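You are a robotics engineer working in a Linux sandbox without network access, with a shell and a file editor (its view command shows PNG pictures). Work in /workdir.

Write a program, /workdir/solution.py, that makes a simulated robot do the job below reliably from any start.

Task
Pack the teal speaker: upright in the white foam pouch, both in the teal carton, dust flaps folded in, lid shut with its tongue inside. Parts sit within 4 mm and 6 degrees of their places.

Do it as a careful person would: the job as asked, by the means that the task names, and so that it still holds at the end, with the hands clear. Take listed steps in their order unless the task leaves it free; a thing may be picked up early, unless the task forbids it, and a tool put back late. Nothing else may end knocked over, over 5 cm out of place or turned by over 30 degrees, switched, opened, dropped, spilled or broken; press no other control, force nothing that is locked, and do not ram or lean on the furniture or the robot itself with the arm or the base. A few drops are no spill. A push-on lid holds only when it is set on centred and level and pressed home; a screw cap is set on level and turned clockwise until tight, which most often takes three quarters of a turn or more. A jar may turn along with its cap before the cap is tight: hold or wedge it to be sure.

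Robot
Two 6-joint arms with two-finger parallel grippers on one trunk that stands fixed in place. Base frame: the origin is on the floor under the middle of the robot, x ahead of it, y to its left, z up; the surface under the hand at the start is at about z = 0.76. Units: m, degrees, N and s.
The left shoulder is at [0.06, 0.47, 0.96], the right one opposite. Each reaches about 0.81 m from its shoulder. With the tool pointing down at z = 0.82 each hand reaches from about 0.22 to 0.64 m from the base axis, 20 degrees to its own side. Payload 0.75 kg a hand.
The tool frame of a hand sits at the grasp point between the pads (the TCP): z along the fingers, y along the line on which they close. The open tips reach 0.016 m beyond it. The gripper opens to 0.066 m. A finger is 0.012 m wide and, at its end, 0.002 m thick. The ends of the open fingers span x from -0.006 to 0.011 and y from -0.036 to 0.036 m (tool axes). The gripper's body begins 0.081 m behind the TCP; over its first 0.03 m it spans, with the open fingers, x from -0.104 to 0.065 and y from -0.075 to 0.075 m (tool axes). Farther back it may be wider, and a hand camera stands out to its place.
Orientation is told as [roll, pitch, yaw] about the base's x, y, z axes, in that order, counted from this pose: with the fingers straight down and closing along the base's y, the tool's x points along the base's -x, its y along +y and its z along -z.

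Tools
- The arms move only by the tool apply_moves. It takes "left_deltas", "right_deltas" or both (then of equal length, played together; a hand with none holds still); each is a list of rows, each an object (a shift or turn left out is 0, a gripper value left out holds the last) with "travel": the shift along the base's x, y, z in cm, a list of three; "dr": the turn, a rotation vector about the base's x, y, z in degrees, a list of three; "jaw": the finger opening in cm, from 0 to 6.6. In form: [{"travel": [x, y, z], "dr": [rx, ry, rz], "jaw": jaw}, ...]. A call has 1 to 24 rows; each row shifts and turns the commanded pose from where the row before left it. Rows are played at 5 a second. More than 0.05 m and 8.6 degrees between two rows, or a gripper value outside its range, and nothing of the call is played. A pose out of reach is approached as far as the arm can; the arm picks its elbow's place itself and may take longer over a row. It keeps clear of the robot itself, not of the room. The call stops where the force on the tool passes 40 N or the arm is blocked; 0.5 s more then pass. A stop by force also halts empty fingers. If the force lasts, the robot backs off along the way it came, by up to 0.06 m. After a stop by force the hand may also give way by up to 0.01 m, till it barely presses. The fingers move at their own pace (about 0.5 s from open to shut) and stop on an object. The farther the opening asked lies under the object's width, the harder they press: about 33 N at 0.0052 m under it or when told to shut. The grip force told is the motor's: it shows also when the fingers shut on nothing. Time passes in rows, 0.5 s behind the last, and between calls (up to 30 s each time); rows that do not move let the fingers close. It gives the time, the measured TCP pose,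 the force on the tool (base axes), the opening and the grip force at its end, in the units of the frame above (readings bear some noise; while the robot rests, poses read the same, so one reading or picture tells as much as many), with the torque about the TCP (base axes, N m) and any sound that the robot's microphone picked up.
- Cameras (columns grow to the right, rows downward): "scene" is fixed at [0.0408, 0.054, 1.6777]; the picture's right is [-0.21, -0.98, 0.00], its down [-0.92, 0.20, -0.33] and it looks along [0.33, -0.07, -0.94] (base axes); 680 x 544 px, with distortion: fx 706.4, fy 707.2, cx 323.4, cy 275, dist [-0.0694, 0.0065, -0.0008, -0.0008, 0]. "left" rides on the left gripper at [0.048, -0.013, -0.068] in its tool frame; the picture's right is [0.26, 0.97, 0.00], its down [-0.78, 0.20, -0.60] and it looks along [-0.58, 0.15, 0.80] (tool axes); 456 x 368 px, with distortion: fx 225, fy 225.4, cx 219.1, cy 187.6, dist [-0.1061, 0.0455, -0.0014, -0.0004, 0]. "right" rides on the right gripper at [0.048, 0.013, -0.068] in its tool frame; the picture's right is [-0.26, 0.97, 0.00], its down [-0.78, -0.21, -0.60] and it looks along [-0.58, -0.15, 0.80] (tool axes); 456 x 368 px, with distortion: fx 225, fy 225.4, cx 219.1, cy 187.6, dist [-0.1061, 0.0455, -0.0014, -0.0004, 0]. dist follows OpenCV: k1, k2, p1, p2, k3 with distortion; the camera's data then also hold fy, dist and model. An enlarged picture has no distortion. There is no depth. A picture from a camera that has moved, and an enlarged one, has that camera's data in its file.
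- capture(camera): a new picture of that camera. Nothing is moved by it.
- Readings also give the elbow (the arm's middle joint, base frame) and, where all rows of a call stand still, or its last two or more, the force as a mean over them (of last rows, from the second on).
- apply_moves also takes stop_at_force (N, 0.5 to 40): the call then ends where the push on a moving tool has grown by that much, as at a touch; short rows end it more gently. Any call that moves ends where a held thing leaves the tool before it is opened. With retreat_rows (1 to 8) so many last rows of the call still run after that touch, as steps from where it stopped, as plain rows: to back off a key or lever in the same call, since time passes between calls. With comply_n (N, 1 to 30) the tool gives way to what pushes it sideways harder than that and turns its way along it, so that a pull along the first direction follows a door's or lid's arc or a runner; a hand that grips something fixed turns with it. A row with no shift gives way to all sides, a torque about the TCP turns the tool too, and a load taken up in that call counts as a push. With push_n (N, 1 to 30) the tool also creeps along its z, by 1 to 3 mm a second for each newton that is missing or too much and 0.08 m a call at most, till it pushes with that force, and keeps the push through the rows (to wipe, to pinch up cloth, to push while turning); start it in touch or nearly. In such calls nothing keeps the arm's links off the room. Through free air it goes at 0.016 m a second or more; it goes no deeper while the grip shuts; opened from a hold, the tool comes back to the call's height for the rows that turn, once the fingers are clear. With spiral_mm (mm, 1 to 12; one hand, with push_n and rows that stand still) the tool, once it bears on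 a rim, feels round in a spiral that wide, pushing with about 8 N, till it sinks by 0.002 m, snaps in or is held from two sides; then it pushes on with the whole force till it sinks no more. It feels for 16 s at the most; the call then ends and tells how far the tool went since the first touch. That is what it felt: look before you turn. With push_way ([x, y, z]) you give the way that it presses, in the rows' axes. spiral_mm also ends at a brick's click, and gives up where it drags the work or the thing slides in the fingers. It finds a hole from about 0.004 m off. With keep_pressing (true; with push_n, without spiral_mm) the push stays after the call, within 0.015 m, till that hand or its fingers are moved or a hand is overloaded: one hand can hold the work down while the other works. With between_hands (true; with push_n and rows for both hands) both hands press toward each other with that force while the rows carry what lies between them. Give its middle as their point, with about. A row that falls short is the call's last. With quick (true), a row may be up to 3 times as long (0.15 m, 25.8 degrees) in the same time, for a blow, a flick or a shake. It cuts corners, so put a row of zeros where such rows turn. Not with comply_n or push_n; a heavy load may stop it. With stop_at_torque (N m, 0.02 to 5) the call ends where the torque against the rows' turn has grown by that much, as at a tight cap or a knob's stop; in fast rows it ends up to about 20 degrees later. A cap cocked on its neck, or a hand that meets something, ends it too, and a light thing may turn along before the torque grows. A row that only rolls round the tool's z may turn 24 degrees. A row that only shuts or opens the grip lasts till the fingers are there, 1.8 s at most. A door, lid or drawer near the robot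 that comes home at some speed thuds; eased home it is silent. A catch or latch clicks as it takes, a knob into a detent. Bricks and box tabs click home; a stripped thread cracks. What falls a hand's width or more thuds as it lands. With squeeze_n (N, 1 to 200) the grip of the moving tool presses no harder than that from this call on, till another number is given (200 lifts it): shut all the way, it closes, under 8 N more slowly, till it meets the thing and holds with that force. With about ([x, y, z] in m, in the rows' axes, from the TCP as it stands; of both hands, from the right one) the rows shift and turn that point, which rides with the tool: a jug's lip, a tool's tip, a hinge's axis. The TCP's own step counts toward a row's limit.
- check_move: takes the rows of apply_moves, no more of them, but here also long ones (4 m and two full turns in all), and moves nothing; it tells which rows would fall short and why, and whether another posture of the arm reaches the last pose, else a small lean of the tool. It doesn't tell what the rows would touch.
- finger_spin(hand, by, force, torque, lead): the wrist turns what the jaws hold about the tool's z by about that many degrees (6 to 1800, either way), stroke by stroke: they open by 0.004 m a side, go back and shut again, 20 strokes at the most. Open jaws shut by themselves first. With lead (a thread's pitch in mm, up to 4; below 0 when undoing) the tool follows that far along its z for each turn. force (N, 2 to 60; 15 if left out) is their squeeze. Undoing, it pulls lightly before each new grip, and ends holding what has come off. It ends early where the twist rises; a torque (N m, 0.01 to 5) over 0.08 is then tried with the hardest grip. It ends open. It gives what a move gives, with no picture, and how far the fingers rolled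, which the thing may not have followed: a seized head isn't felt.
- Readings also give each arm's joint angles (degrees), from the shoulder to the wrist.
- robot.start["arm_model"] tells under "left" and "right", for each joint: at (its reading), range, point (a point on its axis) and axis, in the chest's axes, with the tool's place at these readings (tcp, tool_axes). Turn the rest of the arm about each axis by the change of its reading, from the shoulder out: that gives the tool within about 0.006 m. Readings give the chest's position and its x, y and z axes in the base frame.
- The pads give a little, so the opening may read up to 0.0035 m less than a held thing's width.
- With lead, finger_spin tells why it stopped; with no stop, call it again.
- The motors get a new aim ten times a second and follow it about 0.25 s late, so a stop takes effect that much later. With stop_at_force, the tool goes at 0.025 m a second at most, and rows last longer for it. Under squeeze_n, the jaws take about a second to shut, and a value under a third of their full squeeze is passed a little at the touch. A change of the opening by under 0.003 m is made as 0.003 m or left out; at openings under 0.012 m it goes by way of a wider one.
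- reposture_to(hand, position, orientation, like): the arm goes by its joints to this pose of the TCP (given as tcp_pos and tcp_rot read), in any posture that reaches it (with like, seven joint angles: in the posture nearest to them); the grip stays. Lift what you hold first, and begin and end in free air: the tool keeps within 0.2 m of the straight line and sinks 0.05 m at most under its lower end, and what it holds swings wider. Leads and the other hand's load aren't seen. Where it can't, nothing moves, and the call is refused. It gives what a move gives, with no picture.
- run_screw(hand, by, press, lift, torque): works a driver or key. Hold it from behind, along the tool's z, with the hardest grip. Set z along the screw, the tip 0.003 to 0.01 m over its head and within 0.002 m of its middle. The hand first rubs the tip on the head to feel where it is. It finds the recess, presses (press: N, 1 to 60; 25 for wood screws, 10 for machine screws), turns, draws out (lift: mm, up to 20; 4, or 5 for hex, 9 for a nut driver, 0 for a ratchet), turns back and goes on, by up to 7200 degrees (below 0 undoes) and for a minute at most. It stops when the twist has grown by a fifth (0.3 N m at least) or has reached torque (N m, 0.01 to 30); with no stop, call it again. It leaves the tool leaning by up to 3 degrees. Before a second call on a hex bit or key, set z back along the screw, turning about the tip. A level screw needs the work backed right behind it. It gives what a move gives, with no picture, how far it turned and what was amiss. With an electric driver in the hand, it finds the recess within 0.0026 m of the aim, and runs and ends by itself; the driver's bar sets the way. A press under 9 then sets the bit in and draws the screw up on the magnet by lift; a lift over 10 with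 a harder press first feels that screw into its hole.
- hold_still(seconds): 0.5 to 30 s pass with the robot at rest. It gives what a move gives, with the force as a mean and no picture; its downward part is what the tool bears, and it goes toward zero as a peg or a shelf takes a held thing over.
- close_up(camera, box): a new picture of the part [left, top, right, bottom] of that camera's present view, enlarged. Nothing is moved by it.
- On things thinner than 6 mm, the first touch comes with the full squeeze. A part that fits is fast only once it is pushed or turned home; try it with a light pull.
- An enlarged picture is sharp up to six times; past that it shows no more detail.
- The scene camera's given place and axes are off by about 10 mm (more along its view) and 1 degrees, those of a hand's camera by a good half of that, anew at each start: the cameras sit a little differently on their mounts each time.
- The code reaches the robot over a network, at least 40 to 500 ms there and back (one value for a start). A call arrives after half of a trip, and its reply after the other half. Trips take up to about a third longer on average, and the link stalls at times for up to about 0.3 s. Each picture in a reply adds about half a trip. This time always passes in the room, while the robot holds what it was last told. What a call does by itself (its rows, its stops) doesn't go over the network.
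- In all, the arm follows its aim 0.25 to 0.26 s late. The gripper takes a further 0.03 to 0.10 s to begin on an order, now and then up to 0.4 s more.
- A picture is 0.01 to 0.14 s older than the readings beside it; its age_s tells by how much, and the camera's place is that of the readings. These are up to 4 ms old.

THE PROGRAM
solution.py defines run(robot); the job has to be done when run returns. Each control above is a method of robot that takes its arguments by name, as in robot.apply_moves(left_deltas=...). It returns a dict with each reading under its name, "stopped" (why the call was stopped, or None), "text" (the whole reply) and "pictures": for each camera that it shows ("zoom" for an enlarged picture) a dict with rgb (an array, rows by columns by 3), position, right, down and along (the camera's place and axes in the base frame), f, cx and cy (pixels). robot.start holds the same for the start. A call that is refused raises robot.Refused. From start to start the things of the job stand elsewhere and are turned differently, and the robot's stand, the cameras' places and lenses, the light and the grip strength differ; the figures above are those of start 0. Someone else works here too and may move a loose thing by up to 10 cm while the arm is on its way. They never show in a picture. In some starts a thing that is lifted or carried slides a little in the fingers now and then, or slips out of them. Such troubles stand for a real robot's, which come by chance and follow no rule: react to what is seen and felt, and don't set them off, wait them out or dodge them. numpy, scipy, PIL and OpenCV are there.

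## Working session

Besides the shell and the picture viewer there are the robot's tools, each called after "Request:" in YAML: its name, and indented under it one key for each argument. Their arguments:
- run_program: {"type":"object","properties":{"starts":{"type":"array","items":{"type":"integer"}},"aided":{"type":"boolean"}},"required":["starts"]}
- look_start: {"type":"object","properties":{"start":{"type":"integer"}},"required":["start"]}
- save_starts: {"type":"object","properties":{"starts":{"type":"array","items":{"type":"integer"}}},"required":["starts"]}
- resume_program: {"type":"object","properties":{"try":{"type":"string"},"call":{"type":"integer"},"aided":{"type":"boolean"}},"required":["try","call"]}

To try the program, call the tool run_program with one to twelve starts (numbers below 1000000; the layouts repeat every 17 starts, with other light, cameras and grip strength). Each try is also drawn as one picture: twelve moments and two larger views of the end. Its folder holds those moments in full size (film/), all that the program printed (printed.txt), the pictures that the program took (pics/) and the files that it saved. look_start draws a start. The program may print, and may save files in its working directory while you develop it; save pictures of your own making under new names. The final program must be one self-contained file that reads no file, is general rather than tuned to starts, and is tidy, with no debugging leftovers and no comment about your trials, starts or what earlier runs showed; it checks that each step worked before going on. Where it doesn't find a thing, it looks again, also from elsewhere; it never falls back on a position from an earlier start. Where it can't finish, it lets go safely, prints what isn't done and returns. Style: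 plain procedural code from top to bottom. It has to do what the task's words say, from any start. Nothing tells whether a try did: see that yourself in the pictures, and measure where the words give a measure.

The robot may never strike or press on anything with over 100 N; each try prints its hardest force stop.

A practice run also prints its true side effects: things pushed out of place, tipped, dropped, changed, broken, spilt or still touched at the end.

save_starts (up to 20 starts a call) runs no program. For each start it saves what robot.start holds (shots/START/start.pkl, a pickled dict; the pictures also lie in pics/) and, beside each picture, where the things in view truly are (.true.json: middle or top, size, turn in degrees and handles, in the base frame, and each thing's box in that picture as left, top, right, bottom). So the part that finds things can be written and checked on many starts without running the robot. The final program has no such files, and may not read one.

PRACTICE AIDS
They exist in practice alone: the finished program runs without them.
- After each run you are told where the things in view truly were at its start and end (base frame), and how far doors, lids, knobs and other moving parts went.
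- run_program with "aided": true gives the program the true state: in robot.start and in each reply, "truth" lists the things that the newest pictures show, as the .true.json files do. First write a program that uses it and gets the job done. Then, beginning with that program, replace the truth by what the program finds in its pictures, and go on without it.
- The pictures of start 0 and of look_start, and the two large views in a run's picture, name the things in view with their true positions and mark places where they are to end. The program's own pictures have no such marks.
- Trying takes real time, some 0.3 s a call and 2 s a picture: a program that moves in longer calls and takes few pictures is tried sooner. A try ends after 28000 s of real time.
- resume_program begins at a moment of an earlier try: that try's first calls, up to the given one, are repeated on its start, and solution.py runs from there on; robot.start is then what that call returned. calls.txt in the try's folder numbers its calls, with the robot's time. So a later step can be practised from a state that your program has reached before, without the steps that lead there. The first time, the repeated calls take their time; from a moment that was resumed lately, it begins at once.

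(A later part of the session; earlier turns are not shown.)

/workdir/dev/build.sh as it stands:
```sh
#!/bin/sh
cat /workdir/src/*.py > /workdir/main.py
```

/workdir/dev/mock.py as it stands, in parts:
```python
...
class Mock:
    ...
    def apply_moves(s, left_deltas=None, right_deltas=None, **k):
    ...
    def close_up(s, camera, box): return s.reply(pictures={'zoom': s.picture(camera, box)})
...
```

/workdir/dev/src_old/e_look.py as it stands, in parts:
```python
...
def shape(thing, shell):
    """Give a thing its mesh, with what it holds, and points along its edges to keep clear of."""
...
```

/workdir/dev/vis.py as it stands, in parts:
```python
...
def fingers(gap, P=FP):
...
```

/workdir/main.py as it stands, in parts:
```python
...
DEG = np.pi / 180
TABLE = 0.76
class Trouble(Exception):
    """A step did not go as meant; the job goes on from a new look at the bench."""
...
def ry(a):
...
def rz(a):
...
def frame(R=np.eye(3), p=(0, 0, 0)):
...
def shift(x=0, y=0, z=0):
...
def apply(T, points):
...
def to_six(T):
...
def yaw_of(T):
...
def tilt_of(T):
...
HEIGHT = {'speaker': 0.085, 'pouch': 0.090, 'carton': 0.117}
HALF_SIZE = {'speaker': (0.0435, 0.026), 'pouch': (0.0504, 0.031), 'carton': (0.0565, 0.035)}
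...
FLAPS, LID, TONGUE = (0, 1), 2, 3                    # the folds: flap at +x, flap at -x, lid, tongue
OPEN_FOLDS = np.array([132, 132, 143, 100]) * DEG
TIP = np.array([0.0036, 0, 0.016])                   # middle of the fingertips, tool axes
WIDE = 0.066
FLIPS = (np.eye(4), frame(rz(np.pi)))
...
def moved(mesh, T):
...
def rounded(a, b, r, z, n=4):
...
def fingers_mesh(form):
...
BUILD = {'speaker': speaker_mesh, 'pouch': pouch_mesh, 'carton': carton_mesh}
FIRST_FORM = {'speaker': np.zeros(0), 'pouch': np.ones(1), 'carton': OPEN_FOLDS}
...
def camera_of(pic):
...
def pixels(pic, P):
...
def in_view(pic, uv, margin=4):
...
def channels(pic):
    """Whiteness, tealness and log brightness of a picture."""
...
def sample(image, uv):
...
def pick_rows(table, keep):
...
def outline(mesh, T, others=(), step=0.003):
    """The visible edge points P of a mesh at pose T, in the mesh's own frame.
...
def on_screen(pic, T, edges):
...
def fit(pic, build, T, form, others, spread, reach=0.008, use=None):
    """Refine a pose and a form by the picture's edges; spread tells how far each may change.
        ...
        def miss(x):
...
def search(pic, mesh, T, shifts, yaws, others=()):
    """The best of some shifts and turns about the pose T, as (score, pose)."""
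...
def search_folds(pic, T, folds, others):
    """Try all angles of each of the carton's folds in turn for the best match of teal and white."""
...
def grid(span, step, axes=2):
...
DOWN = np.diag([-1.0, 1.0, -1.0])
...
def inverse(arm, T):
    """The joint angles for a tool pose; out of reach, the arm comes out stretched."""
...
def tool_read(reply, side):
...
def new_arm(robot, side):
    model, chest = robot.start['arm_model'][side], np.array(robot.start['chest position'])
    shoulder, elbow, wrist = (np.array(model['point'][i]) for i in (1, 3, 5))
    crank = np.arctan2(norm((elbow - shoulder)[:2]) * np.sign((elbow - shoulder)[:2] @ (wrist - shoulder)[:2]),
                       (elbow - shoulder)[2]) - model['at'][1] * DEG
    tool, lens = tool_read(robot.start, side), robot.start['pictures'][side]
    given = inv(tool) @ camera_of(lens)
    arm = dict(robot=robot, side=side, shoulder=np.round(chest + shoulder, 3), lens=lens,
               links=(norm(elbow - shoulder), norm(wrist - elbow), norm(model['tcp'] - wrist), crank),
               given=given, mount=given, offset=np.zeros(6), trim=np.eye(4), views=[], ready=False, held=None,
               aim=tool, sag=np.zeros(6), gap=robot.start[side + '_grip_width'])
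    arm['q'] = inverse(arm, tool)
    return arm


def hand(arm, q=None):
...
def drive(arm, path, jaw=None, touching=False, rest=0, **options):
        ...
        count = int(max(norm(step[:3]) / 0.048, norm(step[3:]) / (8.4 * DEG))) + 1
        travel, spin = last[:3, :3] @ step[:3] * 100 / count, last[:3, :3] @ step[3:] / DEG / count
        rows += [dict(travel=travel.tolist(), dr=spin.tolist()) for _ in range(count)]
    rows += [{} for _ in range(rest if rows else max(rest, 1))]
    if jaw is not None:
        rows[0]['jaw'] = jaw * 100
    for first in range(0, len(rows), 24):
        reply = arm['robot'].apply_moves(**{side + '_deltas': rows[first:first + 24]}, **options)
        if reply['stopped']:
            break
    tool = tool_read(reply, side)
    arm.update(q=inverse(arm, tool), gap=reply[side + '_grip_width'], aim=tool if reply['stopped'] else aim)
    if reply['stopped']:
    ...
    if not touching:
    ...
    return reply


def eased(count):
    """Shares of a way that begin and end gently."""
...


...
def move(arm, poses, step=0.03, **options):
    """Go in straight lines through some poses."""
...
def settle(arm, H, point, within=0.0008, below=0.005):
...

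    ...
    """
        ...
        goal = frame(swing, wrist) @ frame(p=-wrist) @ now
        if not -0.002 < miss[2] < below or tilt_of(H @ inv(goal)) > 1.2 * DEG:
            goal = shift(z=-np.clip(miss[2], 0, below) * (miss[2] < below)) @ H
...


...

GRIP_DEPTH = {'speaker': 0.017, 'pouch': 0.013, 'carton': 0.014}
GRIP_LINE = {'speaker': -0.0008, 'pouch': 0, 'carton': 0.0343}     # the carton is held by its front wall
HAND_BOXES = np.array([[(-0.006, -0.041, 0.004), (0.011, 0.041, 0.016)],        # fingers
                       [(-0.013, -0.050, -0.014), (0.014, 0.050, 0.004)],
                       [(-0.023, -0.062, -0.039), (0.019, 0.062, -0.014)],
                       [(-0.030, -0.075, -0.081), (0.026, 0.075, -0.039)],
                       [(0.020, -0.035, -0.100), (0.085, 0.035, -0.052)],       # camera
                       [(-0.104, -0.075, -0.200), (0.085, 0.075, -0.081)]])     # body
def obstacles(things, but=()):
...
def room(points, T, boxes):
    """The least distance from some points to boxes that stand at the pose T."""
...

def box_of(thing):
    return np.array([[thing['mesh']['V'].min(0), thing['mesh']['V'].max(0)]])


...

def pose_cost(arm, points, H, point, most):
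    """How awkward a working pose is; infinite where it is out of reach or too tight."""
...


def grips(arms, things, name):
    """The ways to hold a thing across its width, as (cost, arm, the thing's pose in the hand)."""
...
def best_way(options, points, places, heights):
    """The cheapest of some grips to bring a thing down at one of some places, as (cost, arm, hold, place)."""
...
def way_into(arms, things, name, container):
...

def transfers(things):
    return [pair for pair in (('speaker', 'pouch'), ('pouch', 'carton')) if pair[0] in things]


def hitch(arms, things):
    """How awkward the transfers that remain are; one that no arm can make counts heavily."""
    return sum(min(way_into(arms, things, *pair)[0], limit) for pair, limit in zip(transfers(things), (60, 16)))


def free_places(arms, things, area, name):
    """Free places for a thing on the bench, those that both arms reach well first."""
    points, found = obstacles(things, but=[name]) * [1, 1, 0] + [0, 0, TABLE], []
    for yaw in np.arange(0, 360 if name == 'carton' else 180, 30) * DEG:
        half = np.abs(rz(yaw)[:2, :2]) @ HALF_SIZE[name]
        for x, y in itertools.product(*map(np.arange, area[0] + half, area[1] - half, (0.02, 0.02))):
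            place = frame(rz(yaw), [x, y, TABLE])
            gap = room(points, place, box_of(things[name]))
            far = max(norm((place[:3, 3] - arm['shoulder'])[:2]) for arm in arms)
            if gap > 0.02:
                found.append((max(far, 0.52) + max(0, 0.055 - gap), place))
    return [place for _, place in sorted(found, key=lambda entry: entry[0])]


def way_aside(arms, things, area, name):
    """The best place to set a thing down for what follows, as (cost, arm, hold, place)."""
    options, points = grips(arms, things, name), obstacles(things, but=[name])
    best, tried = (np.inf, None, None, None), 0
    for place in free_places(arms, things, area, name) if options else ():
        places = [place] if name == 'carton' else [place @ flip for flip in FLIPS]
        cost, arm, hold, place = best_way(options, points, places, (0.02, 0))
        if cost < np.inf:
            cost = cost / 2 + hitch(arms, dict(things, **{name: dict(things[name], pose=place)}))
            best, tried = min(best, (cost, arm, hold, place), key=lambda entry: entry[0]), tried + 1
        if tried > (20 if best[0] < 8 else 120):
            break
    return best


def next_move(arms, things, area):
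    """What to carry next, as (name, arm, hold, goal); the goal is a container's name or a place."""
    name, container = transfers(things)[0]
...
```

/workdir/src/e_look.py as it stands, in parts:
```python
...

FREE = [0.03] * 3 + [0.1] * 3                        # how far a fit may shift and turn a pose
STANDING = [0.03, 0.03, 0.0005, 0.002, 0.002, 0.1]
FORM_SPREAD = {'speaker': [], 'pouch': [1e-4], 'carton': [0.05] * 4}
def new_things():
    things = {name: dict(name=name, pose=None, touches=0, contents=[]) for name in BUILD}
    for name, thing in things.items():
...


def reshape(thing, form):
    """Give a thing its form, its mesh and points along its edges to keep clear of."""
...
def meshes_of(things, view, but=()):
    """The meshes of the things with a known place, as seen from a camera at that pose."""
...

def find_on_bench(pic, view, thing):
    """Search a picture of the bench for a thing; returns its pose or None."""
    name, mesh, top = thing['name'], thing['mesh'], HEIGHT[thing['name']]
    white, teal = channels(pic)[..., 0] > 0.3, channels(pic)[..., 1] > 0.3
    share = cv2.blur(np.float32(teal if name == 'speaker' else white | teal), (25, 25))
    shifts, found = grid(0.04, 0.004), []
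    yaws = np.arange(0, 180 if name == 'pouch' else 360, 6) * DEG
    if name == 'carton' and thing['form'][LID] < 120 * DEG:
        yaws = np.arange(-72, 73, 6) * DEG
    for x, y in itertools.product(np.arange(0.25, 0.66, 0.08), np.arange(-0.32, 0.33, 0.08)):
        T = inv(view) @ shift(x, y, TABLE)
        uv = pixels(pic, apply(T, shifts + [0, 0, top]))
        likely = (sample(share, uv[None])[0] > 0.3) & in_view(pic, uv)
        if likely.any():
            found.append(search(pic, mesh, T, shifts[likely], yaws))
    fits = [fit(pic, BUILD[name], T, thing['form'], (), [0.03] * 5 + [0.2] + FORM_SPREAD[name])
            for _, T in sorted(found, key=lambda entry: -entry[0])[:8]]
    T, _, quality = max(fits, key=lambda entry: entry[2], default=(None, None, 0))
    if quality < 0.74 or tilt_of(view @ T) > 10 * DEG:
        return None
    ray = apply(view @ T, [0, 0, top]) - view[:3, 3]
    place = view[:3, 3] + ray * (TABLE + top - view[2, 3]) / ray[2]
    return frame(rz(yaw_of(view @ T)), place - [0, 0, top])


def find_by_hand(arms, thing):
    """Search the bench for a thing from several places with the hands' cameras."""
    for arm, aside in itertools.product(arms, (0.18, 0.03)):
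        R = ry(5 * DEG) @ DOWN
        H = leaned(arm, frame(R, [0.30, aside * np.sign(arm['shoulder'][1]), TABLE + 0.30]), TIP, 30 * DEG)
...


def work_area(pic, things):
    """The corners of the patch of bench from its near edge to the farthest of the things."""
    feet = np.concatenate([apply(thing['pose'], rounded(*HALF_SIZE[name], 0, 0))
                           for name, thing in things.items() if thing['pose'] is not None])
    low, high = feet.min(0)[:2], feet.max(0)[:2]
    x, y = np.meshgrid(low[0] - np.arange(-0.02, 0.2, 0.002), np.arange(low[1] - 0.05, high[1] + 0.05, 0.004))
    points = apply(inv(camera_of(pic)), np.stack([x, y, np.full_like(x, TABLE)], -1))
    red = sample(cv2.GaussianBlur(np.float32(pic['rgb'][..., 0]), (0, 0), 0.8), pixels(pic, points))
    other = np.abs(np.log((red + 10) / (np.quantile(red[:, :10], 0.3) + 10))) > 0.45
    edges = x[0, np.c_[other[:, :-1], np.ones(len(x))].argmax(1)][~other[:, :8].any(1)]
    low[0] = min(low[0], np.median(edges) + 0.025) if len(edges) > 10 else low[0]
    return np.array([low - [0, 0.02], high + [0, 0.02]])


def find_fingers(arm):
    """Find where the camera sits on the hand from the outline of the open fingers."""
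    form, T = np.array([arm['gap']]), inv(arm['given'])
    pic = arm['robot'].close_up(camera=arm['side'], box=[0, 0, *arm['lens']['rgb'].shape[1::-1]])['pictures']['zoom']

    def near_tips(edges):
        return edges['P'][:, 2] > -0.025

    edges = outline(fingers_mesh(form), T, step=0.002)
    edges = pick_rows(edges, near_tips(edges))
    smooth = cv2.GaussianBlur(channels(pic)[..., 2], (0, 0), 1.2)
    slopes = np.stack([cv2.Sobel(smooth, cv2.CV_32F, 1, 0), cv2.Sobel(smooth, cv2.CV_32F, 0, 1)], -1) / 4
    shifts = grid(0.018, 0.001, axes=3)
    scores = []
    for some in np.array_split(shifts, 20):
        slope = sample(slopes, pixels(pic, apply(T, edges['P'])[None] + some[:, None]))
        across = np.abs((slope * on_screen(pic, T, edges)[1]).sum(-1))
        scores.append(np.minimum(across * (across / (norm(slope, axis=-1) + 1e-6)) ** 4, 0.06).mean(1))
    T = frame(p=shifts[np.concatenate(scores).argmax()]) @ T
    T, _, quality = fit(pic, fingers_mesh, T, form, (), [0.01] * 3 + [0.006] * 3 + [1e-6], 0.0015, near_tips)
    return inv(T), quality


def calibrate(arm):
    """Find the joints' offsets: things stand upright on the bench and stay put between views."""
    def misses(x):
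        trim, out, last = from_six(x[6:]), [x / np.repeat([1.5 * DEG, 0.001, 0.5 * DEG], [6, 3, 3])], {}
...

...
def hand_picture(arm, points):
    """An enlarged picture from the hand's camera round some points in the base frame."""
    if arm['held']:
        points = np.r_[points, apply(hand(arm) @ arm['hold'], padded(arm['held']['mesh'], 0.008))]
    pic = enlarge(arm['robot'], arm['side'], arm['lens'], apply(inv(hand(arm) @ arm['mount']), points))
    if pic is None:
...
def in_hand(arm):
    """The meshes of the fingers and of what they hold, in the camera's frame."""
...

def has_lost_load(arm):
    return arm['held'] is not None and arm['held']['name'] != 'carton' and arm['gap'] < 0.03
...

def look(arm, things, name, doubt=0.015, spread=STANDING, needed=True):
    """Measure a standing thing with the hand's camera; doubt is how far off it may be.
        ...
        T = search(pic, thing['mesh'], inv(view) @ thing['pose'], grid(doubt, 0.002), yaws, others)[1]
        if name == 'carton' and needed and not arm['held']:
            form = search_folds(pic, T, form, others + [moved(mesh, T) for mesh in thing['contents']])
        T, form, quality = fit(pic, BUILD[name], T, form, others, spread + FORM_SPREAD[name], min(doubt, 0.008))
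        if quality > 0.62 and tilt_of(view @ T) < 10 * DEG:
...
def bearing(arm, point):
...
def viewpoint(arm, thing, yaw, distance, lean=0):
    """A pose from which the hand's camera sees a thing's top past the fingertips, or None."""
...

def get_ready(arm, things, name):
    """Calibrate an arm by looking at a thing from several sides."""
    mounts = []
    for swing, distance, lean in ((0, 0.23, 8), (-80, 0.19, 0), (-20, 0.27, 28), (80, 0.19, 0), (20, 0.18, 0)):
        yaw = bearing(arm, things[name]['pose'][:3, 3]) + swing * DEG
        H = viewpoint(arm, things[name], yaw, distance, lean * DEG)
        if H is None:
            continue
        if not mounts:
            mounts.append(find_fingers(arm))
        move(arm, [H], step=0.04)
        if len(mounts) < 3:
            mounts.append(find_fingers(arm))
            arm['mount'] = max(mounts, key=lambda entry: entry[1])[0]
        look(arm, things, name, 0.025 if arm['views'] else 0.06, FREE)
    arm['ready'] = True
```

View /tmp/m.png

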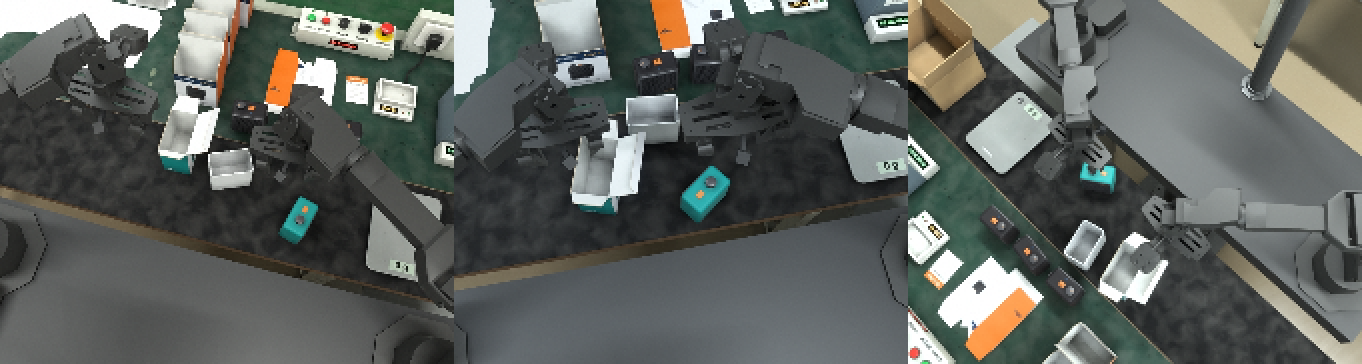

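```bash
cd /workdir; cp -r src /tmp/src_032; python3 - <<'E'
import re
def sub(path, old, new, count=1):
    s=open(path).read(); assert s.count(old)>=1, (path, old); open(path,'w').write(s.replace(old,new,count))
def between(path, a, b, new):
    s=open(path).read(); i=s.index(a); j=s.index(b,i) if b else len(s); open(path,'w').write(s[:i]+new+s[j:])

sub('src/b_shapes.py', "OPEN_FOLDS = np.array([132, 132, 143, 100]) * DEG\n",
 "OPEN_FOLDS = np.array([132, 132, 141, 100]) * DEG\nLATER_FOLDS = np.array([[42, 42, 141, 100], [42, 42, 100, 52], [10, 10, 28, 52], [0, 0, 0, 88]]) * DEG\n")

# ---- arms
sub('src/d_arm.py', """    if reply['stopped']:
        raise Trouble(""", """    if reply['stopped']:
        if 'left the tool' in reply['stopped']:
            forget_load(arm)
        raise Trouble(""")
sub('src/d_arm.py', "def eased(count):", '''def forget_load(arm):
    if arm['held'] and arm['held']['name'] == 'pouch':
        reshape(arm['held'], FIRST_FORM['pouch'])
    arm['held'] = None


def nudge(arm, step):
    """Shift the command a little; unlike a new aim, this cannot overshoot."""
    reply = arm['robot'].apply_moves(**{arm['side'] + '_deltas': [dict(travel=(step * 100).tolist()), {}]})
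    arm.update(q=inverse(arm, tool_read(reply, arm['side'])), aim=shift(*step) @ arm['aim'])


def eased(count):''')
sub('src/d_arm.py', "if not -0.002 < miss[2] < below or", "if not -0.0025 < miss[2] < below or")
sub('src/d_arm.py', "ready=False, held=None,\n               aim=tool,", "ready=False, held=None,\n               brightest=0, aim=tool,")

# ---- looking
between('src/e_look.py', "def find_on_bench", "def find_by_hand", '''def find_on_bench(pic, view, thing):
    """Search a picture of the bench for a thing; returns its pose or None."""
    name, top = thing['name'], HEIGHT[thing['name']]
    white, teal = channels(pic)[..., 0] > 0.3, channels(pic)[..., 1] > 0.3
    share = cv2.blur(np.float32(teal if name == 'speaker' else white | teal), (25, 25))
    shifts, loaded = grid(0.04, 0.004), name == 'carton' and thing['contents']
    for form in [thing['form'], *LATER_FOLDS] if loaded else [thing['form']]:
        yaws = np.arange(0, 180 if name == 'pouch' else 360, 6) * DEG
        if loaded and form[LID] < 120 * DEG:
            yaws = np.arange(-72, 73, 6) * DEG
        mesh, found = BUILD[name](form), []
        for x, y in itertools.product(np.arange(0.25, 0.66, 0.08), np.arange(-0.32, 0.33, 0.08)):
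            T = inv(view) @ shift(x, y, TABLE)
            uv = pixels(pic, apply(T, shifts + [0, 0, top]))
            likely = (sample(share, uv[None])[0] > 0.3) & in_view(pic, uv)
            if likely.any():
                found.append(search(pic, mesh, T, shifts[likely], yaws))
        fits = [fit(pic, BUILD[name], T, form, (), [0.03] * 5 + [0.2] + FORM_SPREAD[name])
                for _, T in sorted(found, key=lambda entry: -entry[0])[:8]]
        T, _, quality = max(fits, key=lambda entry: entry[2], default=(None, None, 0))
        if quality > 0.74 and tilt_of(view @ T) < 10 * DEG:
            reshape(thing, form)
            ray = apply(view @ T, [0, 0, top]) - view[:3, 3]
            place = view[:3, 3] + ray * (TABLE + top - view[2, 3]) / ray[2]
            return frame(rz(yaw_of(view @ T)), place - [0, 0, top])
    return None


''')
between('src/e_look.py', "def work_area", "def calibrate", '''def work_area(pic, things):
    """The corners of the patch of the black mat from its near edge to the farthest of the things.

    The near edge may be hidden or dark, so it is reckoned from the far one, where the green bench begins.
    """
    feet = np.concatenate([apply(thing['pose'], rounded(*HALF_SIZE[name], 0, 0)) for name, thing in things.items()])
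    low, high = feet.min(0)[:2], feet.max(0)[:2]
    x, y = np.meshgrid(np.arange(0.45, low[0] + MAT_DEPTH + 0.04, 0.002), np.arange(-0.25, 0.25, 0.004))
    points = apply(inv(camera_of(pic)), np.stack([x, y, np.full_like(x, TABLE)], -1))
    rgb = np.log(sample(np.float32(pic['rgb']), pixels(pic, points)) + 8)
    step = np.float32([[-1] * 8 + [0] * 3 + [1] * 8]) / 8
    greener = np.median(cv2.filter2D(np.clip(rgb[..., 1] - rgb[..., 0], -0.4, 0.4), -1, step), axis=0)
    if greener.max() > 0.08:
        low[0] = min(low[0], x[0, greener.argmax()] - MAT_DEPTH)
    return np.array([low - [0, 0.02], high + [0, 0.02]])


def find_fingers(arm):
    """Find where the camera sits on the hand from the outline of the open fingers.

    They are as dark as the mat, so each pixel is taken from the brightest of all pictures so far.
    """
    form, T = np.array([arm['gap']]), inv(arm['given'])
    pic = arm['robot'].close_up(camera=arm['side'], box=[0, 0, *arm['lens']['rgb'].shape[1::-1]])['pictures']['zoom']
    arm['brightest'] = np.maximum(arm['brightest'], pic['rgb'])
    pic = dict(pic, rgb=arm['brightest'])

    def near_tips(edges):
        return edges['P'][:, 2] > -0.025

    edges = outline(fingers_mesh(form), T, step=0.002)
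    edges = pick_rows(edges, near_tips(edges))
    smooth = cv2.GaussianBlur(channels(pic)[..., 2], (0, 0), 1.2)
    slopes = np.stack([cv2.Sobel(smooth, cv2.CV_32F, 1, 0), cv2.Sobel(smooth, cv2.CV_32F, 0, 1)], -1) / 4
    shifts, scores = grid(0.018, 0.001, axes=3), []
    for some in np.array_split(shifts, 20):
        slope = sample(slopes, pixels(pic, apply(T, edges['P'])[None] + some[:, None]))
        darker = np.maximum(-(slope * on_screen(pic, T, edges)[1]).sum(-1), 0)
        scores.append(np.minimum(darker * (darker / (norm(slope, axis=-1) + 1e-6)) ** 4, 0.06).mean(1))
    T = frame(p=shifts[np.concatenate(scores).argmax()]) @ T
    arm['mount'] = inv(fit(pic, fingers_mesh, T, form, (), [0.01] * 3 + [0.006] * 3 + [1e-6], 0.0015, near_tips)[0])


''')
sub('src/e_look.py', "FREE = [0.03]", "MAT_DEPTH = 0.28\nFREE = [0.03]")
between('src/e_look.py', "def has_lost_load", "def look(", '''def check_load(arm):
    if arm['held'] and arm['held']['name'] != 'carton' and arm['gap'] < 0.03:
        name = arm['held']['name']
        forget_load(arm)
        raise Trouble('the %s is not in the fingers' % name)


def measure_hold(arm, things, pic):
    """See how the load sits in the fingers, where it may have slid or swung; False if it is not made out.

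    The empty pouch gives too much to be measured, and the carton is held too near.
    """
    check_load(arm)
    thing = arm['held']
    if thing['name'] == 'carton' or thing['name'] == 'pouch' and not thing['contents']:
        return True
    others = in_hand(arm)[:1] + meshes_of(things, hand(arm) @ arm['mount'])
    spread = [0.01] * 3 + [0.05] * 3 + [0.03] * len(thing['form'])
    for slide, swing in ((0, 0), (0.008, 0), (0, 12), (0, -12), (0, 25), (0, -25)):
        start = frame(ry(swing * DEG), TIP) @ frame(p=-TIP) @ arm['hold'] @ shift(z=-slide)
        T, form, quality = fit(pic, BUILD[thing['name']], inv(arm['mount']) @ start, thing['form'], others, spread, 0.006)
        if quality > 0.6:
            arm['hold'] = arm['mount'] @ T
            reshape(thing, form)
            return True
    return False


''')
sub('src/e_look.py', """        if arm['held']:
            measure_hold(arm, things, pic)
""", """        if arm['held'] and not measure_hold(arm, things, pic):
            raise Trouble('the %s has moved in the fingers' % arm['held']['name'])
""")
sub('src/e_look.py', """        if name == 'carton' and needed and not arm['held']:
            form = search_folds(pic, T, form, others + [moved(mesh, T) for mesh in thing['contents']])
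""", """        if name == 'carton':
            if needed and thing['contents']:
                form = search_folds(pic, T, form, others + [moved(mesh, T) for mesh in thing['contents']])
            form = np.where(np.abs(form - OPEN_FOLDS) < 10 * DEG, OPEN_FOLDS, form)
""")
between('src/e_look.py', "def get_ready", None, '''def get_ready(arm, things, name):
    """Calibrate an arm by looking at a thing from several sides."""
    find_fingers(arm)
    for swing, distance, lean in ((0, 0.23, 8), (-80, 0.19, 0), (-20, 0.27, 28), (80, 0.19, 0), (20, 0.18, 0)):
        yaw = bearing(arm, things[name]['pose'][:3, 3]) + swing * DEG
        H = viewpoint(arm, things[name], yaw, distance, lean * DEG)
        if H is not None:
            move(arm, [H], step=0.04)
            if len(arm['views']) < 3:
                find_fingers(arm)
            look(arm, things, name, 0.025 if arm['views'] else 0.06, FREE)
    arm['ready'] = True


''')

# ---- planning
sub('src/f_plan.py', "'pouch': 0.013, 'carton': 0.014}", "'pouch': 0.020, 'carton': 0.017}")
between('src/f_plan.py', "def box_of", "def pose_cost", '''def boxes_of(thing):
    """One box round a thing's body and one round what stands out from its top."""
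    V, top = thing['mesh']['V'], HEIGHT[thing['name']]
    body = np.array([*HALF_SIZE[thing['name']], top])
    upper = V[V[:, 2] > top - 0.002]
    return np.array([[body * [-1, -1, 0], body], [upper.min(0), upper.max(0)]])


def room_for(arm, points, H):
    """The room round a hand at the pose H and round what it holds."""
    load = room(points, H @ arm['hold'], boxes_of(arm['held'])) if arm['held'] else np.inf
    return min(load, room(points, H, HAND_BOXES))


''')
between('src/f_plan.py', "def transfers", None, '''def transfers(things):
    return [pair for pair in (('speaker', 'pouch'), ('pouch', 'carton')) if pair[0] in things]


def with_pose(things, name, pose):
    return {**things, name: dict(things[name], pose=pose)}


def at_berth(carton):
    """Whether the carton stands where both arms can work on its lid."""
    off = to_six(inv(carton['berth']) @ carton['pose'])
    return norm(off[:2]) < 0.03 and abs(off[5]) < 9 * DEG


def way_to_berth(arms, things):
    carton, points = things['carton'], obstacles(things, but=['carton'])
    free = room(points, carton['berth'], boxes_of(carton)) > 0.015
    return best_way(grips(arms, things, 'carton'), points, [carton['berth']] * int(free), (0.005, 0))


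def hitch(arms, things):
    """How awkward the steps that remain are; one that no arm can make counts heavily."""
    cost = min(way_into(arms, things, 'speaker', 'pouch')[0], 60) if 'speaker' in things else 0
    if not at_berth(things['carton']):
        cost += min(way_to_berth(arms, things)[0] / 4, 12)
        things = with_pose(things, 'carton', things['carton']['berth'])
    return cost + (min(way_into(arms, things, 'pouch', 'carton')[0], 16) if 'pouch' in things else 0)


def free_places(arms, things, area, name):
    """Free places for a thing on the bench, those that both arms reach well first."""
    points, found = obstacles(things, but=[name]), []
    if name != 'carton':
        points = np.r_[points, apply(things['carton']['berth'], things['carton']['points'])]
    points[:, 2] = TABLE
    boxes = boxes_of(things[name]) * [1, 1, 0]
    for yaw in np.arange(0, 360 if name == 'carton' else 180, 30) * DEG:
        half = np.abs(rz(yaw)[:2, :2]) @ HALF_SIZE[name]
        for x, y in itertools.product(*map(np.arange, area[0] + half, area[1] - half, (0.02, 0.02))):
            place = frame(rz(yaw), [x, y, TABLE])
            gap = room(points, place, boxes)
            far = max(norm((place[:3, 3] - arm['shoulder'])[:2]) for arm in arms)
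            if gap > 0.02:
                found.append((max(far, 0.52) + max(0, 0.055 - gap), place))
    return [place for _, place in sorted(found, key=lambda entry: entry[0])]


def way_aside(arms, things, area, name):
    """The best place to set a thing down for what follows, as (cost, arm, hold, place)."""
    options, points = grips(arms, things, name), obstacles(things, but=[name])
    places = free_places(arms, things, area, name) if options else []
    if name == 'carton' and way_to_berth(arms, things)[1]:
        places.insert(0, things[name]['berth'])
    best, tried = (np.inf, None, None, None), 0
    for place in places:
        cost, arm, hold, place = best_way(options, points, [place @ flip for flip in FLIPS[:1 + (name != 'carton')]],
                                          (0.02, 0))
        if cost < np.inf:
            cost = cost / 2 + hitch(arms, with_pose(things, name, place))
            best, tried = min(best, (cost, arm, hold, place), key=lambda entry: entry[0]), tried + 1
        if tried > (20 if best[0] < 8 else 100):
            break
    return best


def next_move(arms, things, area):
    """What to carry next, as (name, arm, hold, goal); the goal is a container's name or a place.

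    The carton goes to its berth while it is still empty, so that nothing shifts in it afterwards.
    """
    name, goal = transfers(things)[0] if transfers(things) else (None, 'carton')
    if goal == 'carton' and not at_berth(things['carton']):
        name, (_, arm, hold, goal) = 'carton', way_to_berth(arms, things)
        cost = hitch(arms, things)
    else:
        cost, arm, hold, _ = way_into(arms, things, name, goal)
    if arm and cost < 7:
        return name, arm, hold, goal
    moves = [(hitch(arms, things), name, arm, hold, goal)] if arm else []
    for other in ('pouch', 'speaker', 'carton'):
        if other in things and (other != 'speaker' or 'speaker' in things) and min([np.inf] + [m[0] for m in moves]) > 7:
            cost, arm, hold, place = way_aside(arms, things, area, other)
            moves += [(cost + 3 + 3 * things[other]['carried'], other, arm, hold, place)] if arm else []
    if not moves:
        raise Trouble('no arm can move the %s on' % name)
    return min(moves, key=lambda entry: entry[0])[1:]


''')
sub('src/f_plan.py', "if other in things and (other != 'speaker' or 'speaker' in things) and min([np.inf] + [m[0] for m in moves]) > 7:",
    "if other in things and all(move[0] > (7 if other == 'pouch' else 18) for move in moves):")
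sub('src/e_look.py', "touches=0, contents=[])", "touches=0, carried=0, contents=[])")
E
sh dev/build.sh
cat > dev/plan_test.py <<'E'
import sys, json, pickle, time; sys.path.insert(0,'/workdir')
from main import *
class R: start = pickle.load(open('/workdir/shots/3/start.pkl','rb'))
arms = [new_arm(R, s) for s in ('left','right')]
N = {'teal carton': 'carton', 'white foam pouch': 'pouch', 'teal speaker': 'speaker'}
NEAR = {1: .327, 4: .327, 13: .327, 5: .275, 6: .275, 10: .275, 14: .275, 15: .275}
def layout(s):
    things = new_things()
    for t in json.load(open(f'/workdir/shots/{s}/pics/000_scene.true.json'))['things']:
        if t['name'] in N: things[N[t['name']]]['pose'] = frame(rz(t['yaw']*DEG), [*t['centre'][:2], TABLE])
    return things
def area_of(s, things):
    feet = np.concatenate([apply(thing['pose'], rounded(*HALF_SIZE[name], 0, 0)) for name, thing in things.items()])
    area = np.array([[NEAR.get(s % 17, .226), feet[:, 1].min()-.02], feet.max(0)[:2]+[0, .02]])
    things['carton']['berth'] = frame(rz(5*DEG), [max(0.35, area[0, 0]+0.062), 0.135, TABLE])
    return area
def play(things, area):
    o = ''; t0 = time.time()
    for k in range(8):
        if not transfers(things): break
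        try: name, arm, hold, goal = next_move(arms, things, area)
        except Trouble as e: o += ' FAIL ' + str(e); break
        pitch = tilt_of(frame(DOWN) @ hold)/DEG
        if isinstance(goal, str):
            o += f" | {name[:3]}>{goal[:3]} {arm['side'][0]} p{pitch:.0f} c{way_into(arms, things, name, goal)[0]:.1f}"; del things[name]
        else:
            o += f" | {name[:3]}>({goal[0,3]:.2f},{goal[1,3]:+.2f},{yaw_of(goal)/DEG:.0f}) {arm['side'][0]} p{pitch:.0f}"; things[name]['pose'] = goal; things[name]['carried'] += 1
    else: o += ' LOOP'
    return o + f' [{time.time()-t0:.1f}s]'
if __name__ == '__main__':
    for s in range(17):
        things = layout(s); print(s, play(things, area_of(s, things)))
E
python3 dev/plan_test.py
```

```text
0  | spe>pou r p10 c1.5 | pou>(0.26,-0.06,-90) r p0 | car>(0.35,+0.14,5) l p0 | pou>car l p0 c0.3 [0.4s]
1  | spe>pou r p0 c2.0 | pou>(0.38,-0.05,180) r p0 | car>(0.39,+0.14,5) l p0 | pou>car l p20 c3.3 [0.5s]
2  | pou>(0.26,-0.15,90) r p0 | spe>pou l p20 c14.3 | car>(0.35,+0.14,5) l p0 | pou>car l p20 c3.0 [7.6s]
3  | spe>pou r p10 c2.1 | pou>(0.29,-0.05,150) r p0 | pou>car l p0 c0.3 [0.4s]
4  | spe>pou r p10 c2.7 | pou>(0.38,-0.04,0) r p20 | car>(0.39,+0.14,5) l p0 | pou>car l p20 c4.2 [0.4s]
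5  | spe>pou r p10 c2.6 | pou>(0.33,-0.05,180) r p0 | car>(0.35,+0.14,5) l p0 | pou>car l p10 c1.8 [0.5s]
6  | spe>pou r p0 c0.5 | pou>(0.33,-0.06,0) r p0 | car>(0.35,+0.14,5) l p0 | pou>car l p10 c2.2 [0.4s]
7  | spe>pou r p20 c5.2 | pou>(0.26,-0.06,90) r p20 | car>(0.35,+0.14,5) l p0 | pou>car l p0 c0.3 [0.4s]
8  | spe>pou r p10 c1.8 | pou>(0.26,-0.06,-90) r p0 | car>(0.35,+0.14,5) l p0 | pou>car l p0 c0.3 [0.4s]
9  | spe>pou r p0 c0.4 | pou>(0.26,-0.06,90) r p0 | car>(0.35,+0.14,5) l p0 | pou>car l p0 c0.3 [0.4s]
10  | spe>pou r p10 c1.7 | pou>(0.31,-0.05,-90) r p0 | car>(0.35,+0.14,5) l p0 | pou>car l p0 c1.9 [0.5s]
11  | spe>pou r p10 c1.8 | pou>(0.26,-0.06,90) r p10 | car>(0.35,+0.14,5) l p0 | pou>car l p0 c0.3 [0.5s]
12  | spe>pou r p10 c1.6 | pou>(0.26,-0.06,-90) r p20 | car>(0.35,+0.14,5) l p0 | pou>car l p0 c0.3 [0.4s]
13  | spe>pou r p10 c2.4 | pou>(0.38,-0.06,0) r p10 | car>(0.39,+0.14,5) l p0 | pou>car l p20 c3.3 [0.5s]
14  | spe>pou r p10 c2.2 | pou>(0.33,-0.06,0) r p0 | car>(0.35,+0.14,5) l p0 | pou>car l p10 c2.4 [0.4s]
15  | pou>(0.31,-0.08,-90) r p0 | spe>pou r p20 c3.7 | car>(0.35,+0.14,5) l p0 | pou>car l p10 c1.5 [0.7s]
16  | spe>pou r p20 c5.5 | pou>(0.26,-0.05,-90) r p20 | car>(0.35,+0.14,5) l p0 | pou>car l p0 c0.3 [0.4s]
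```

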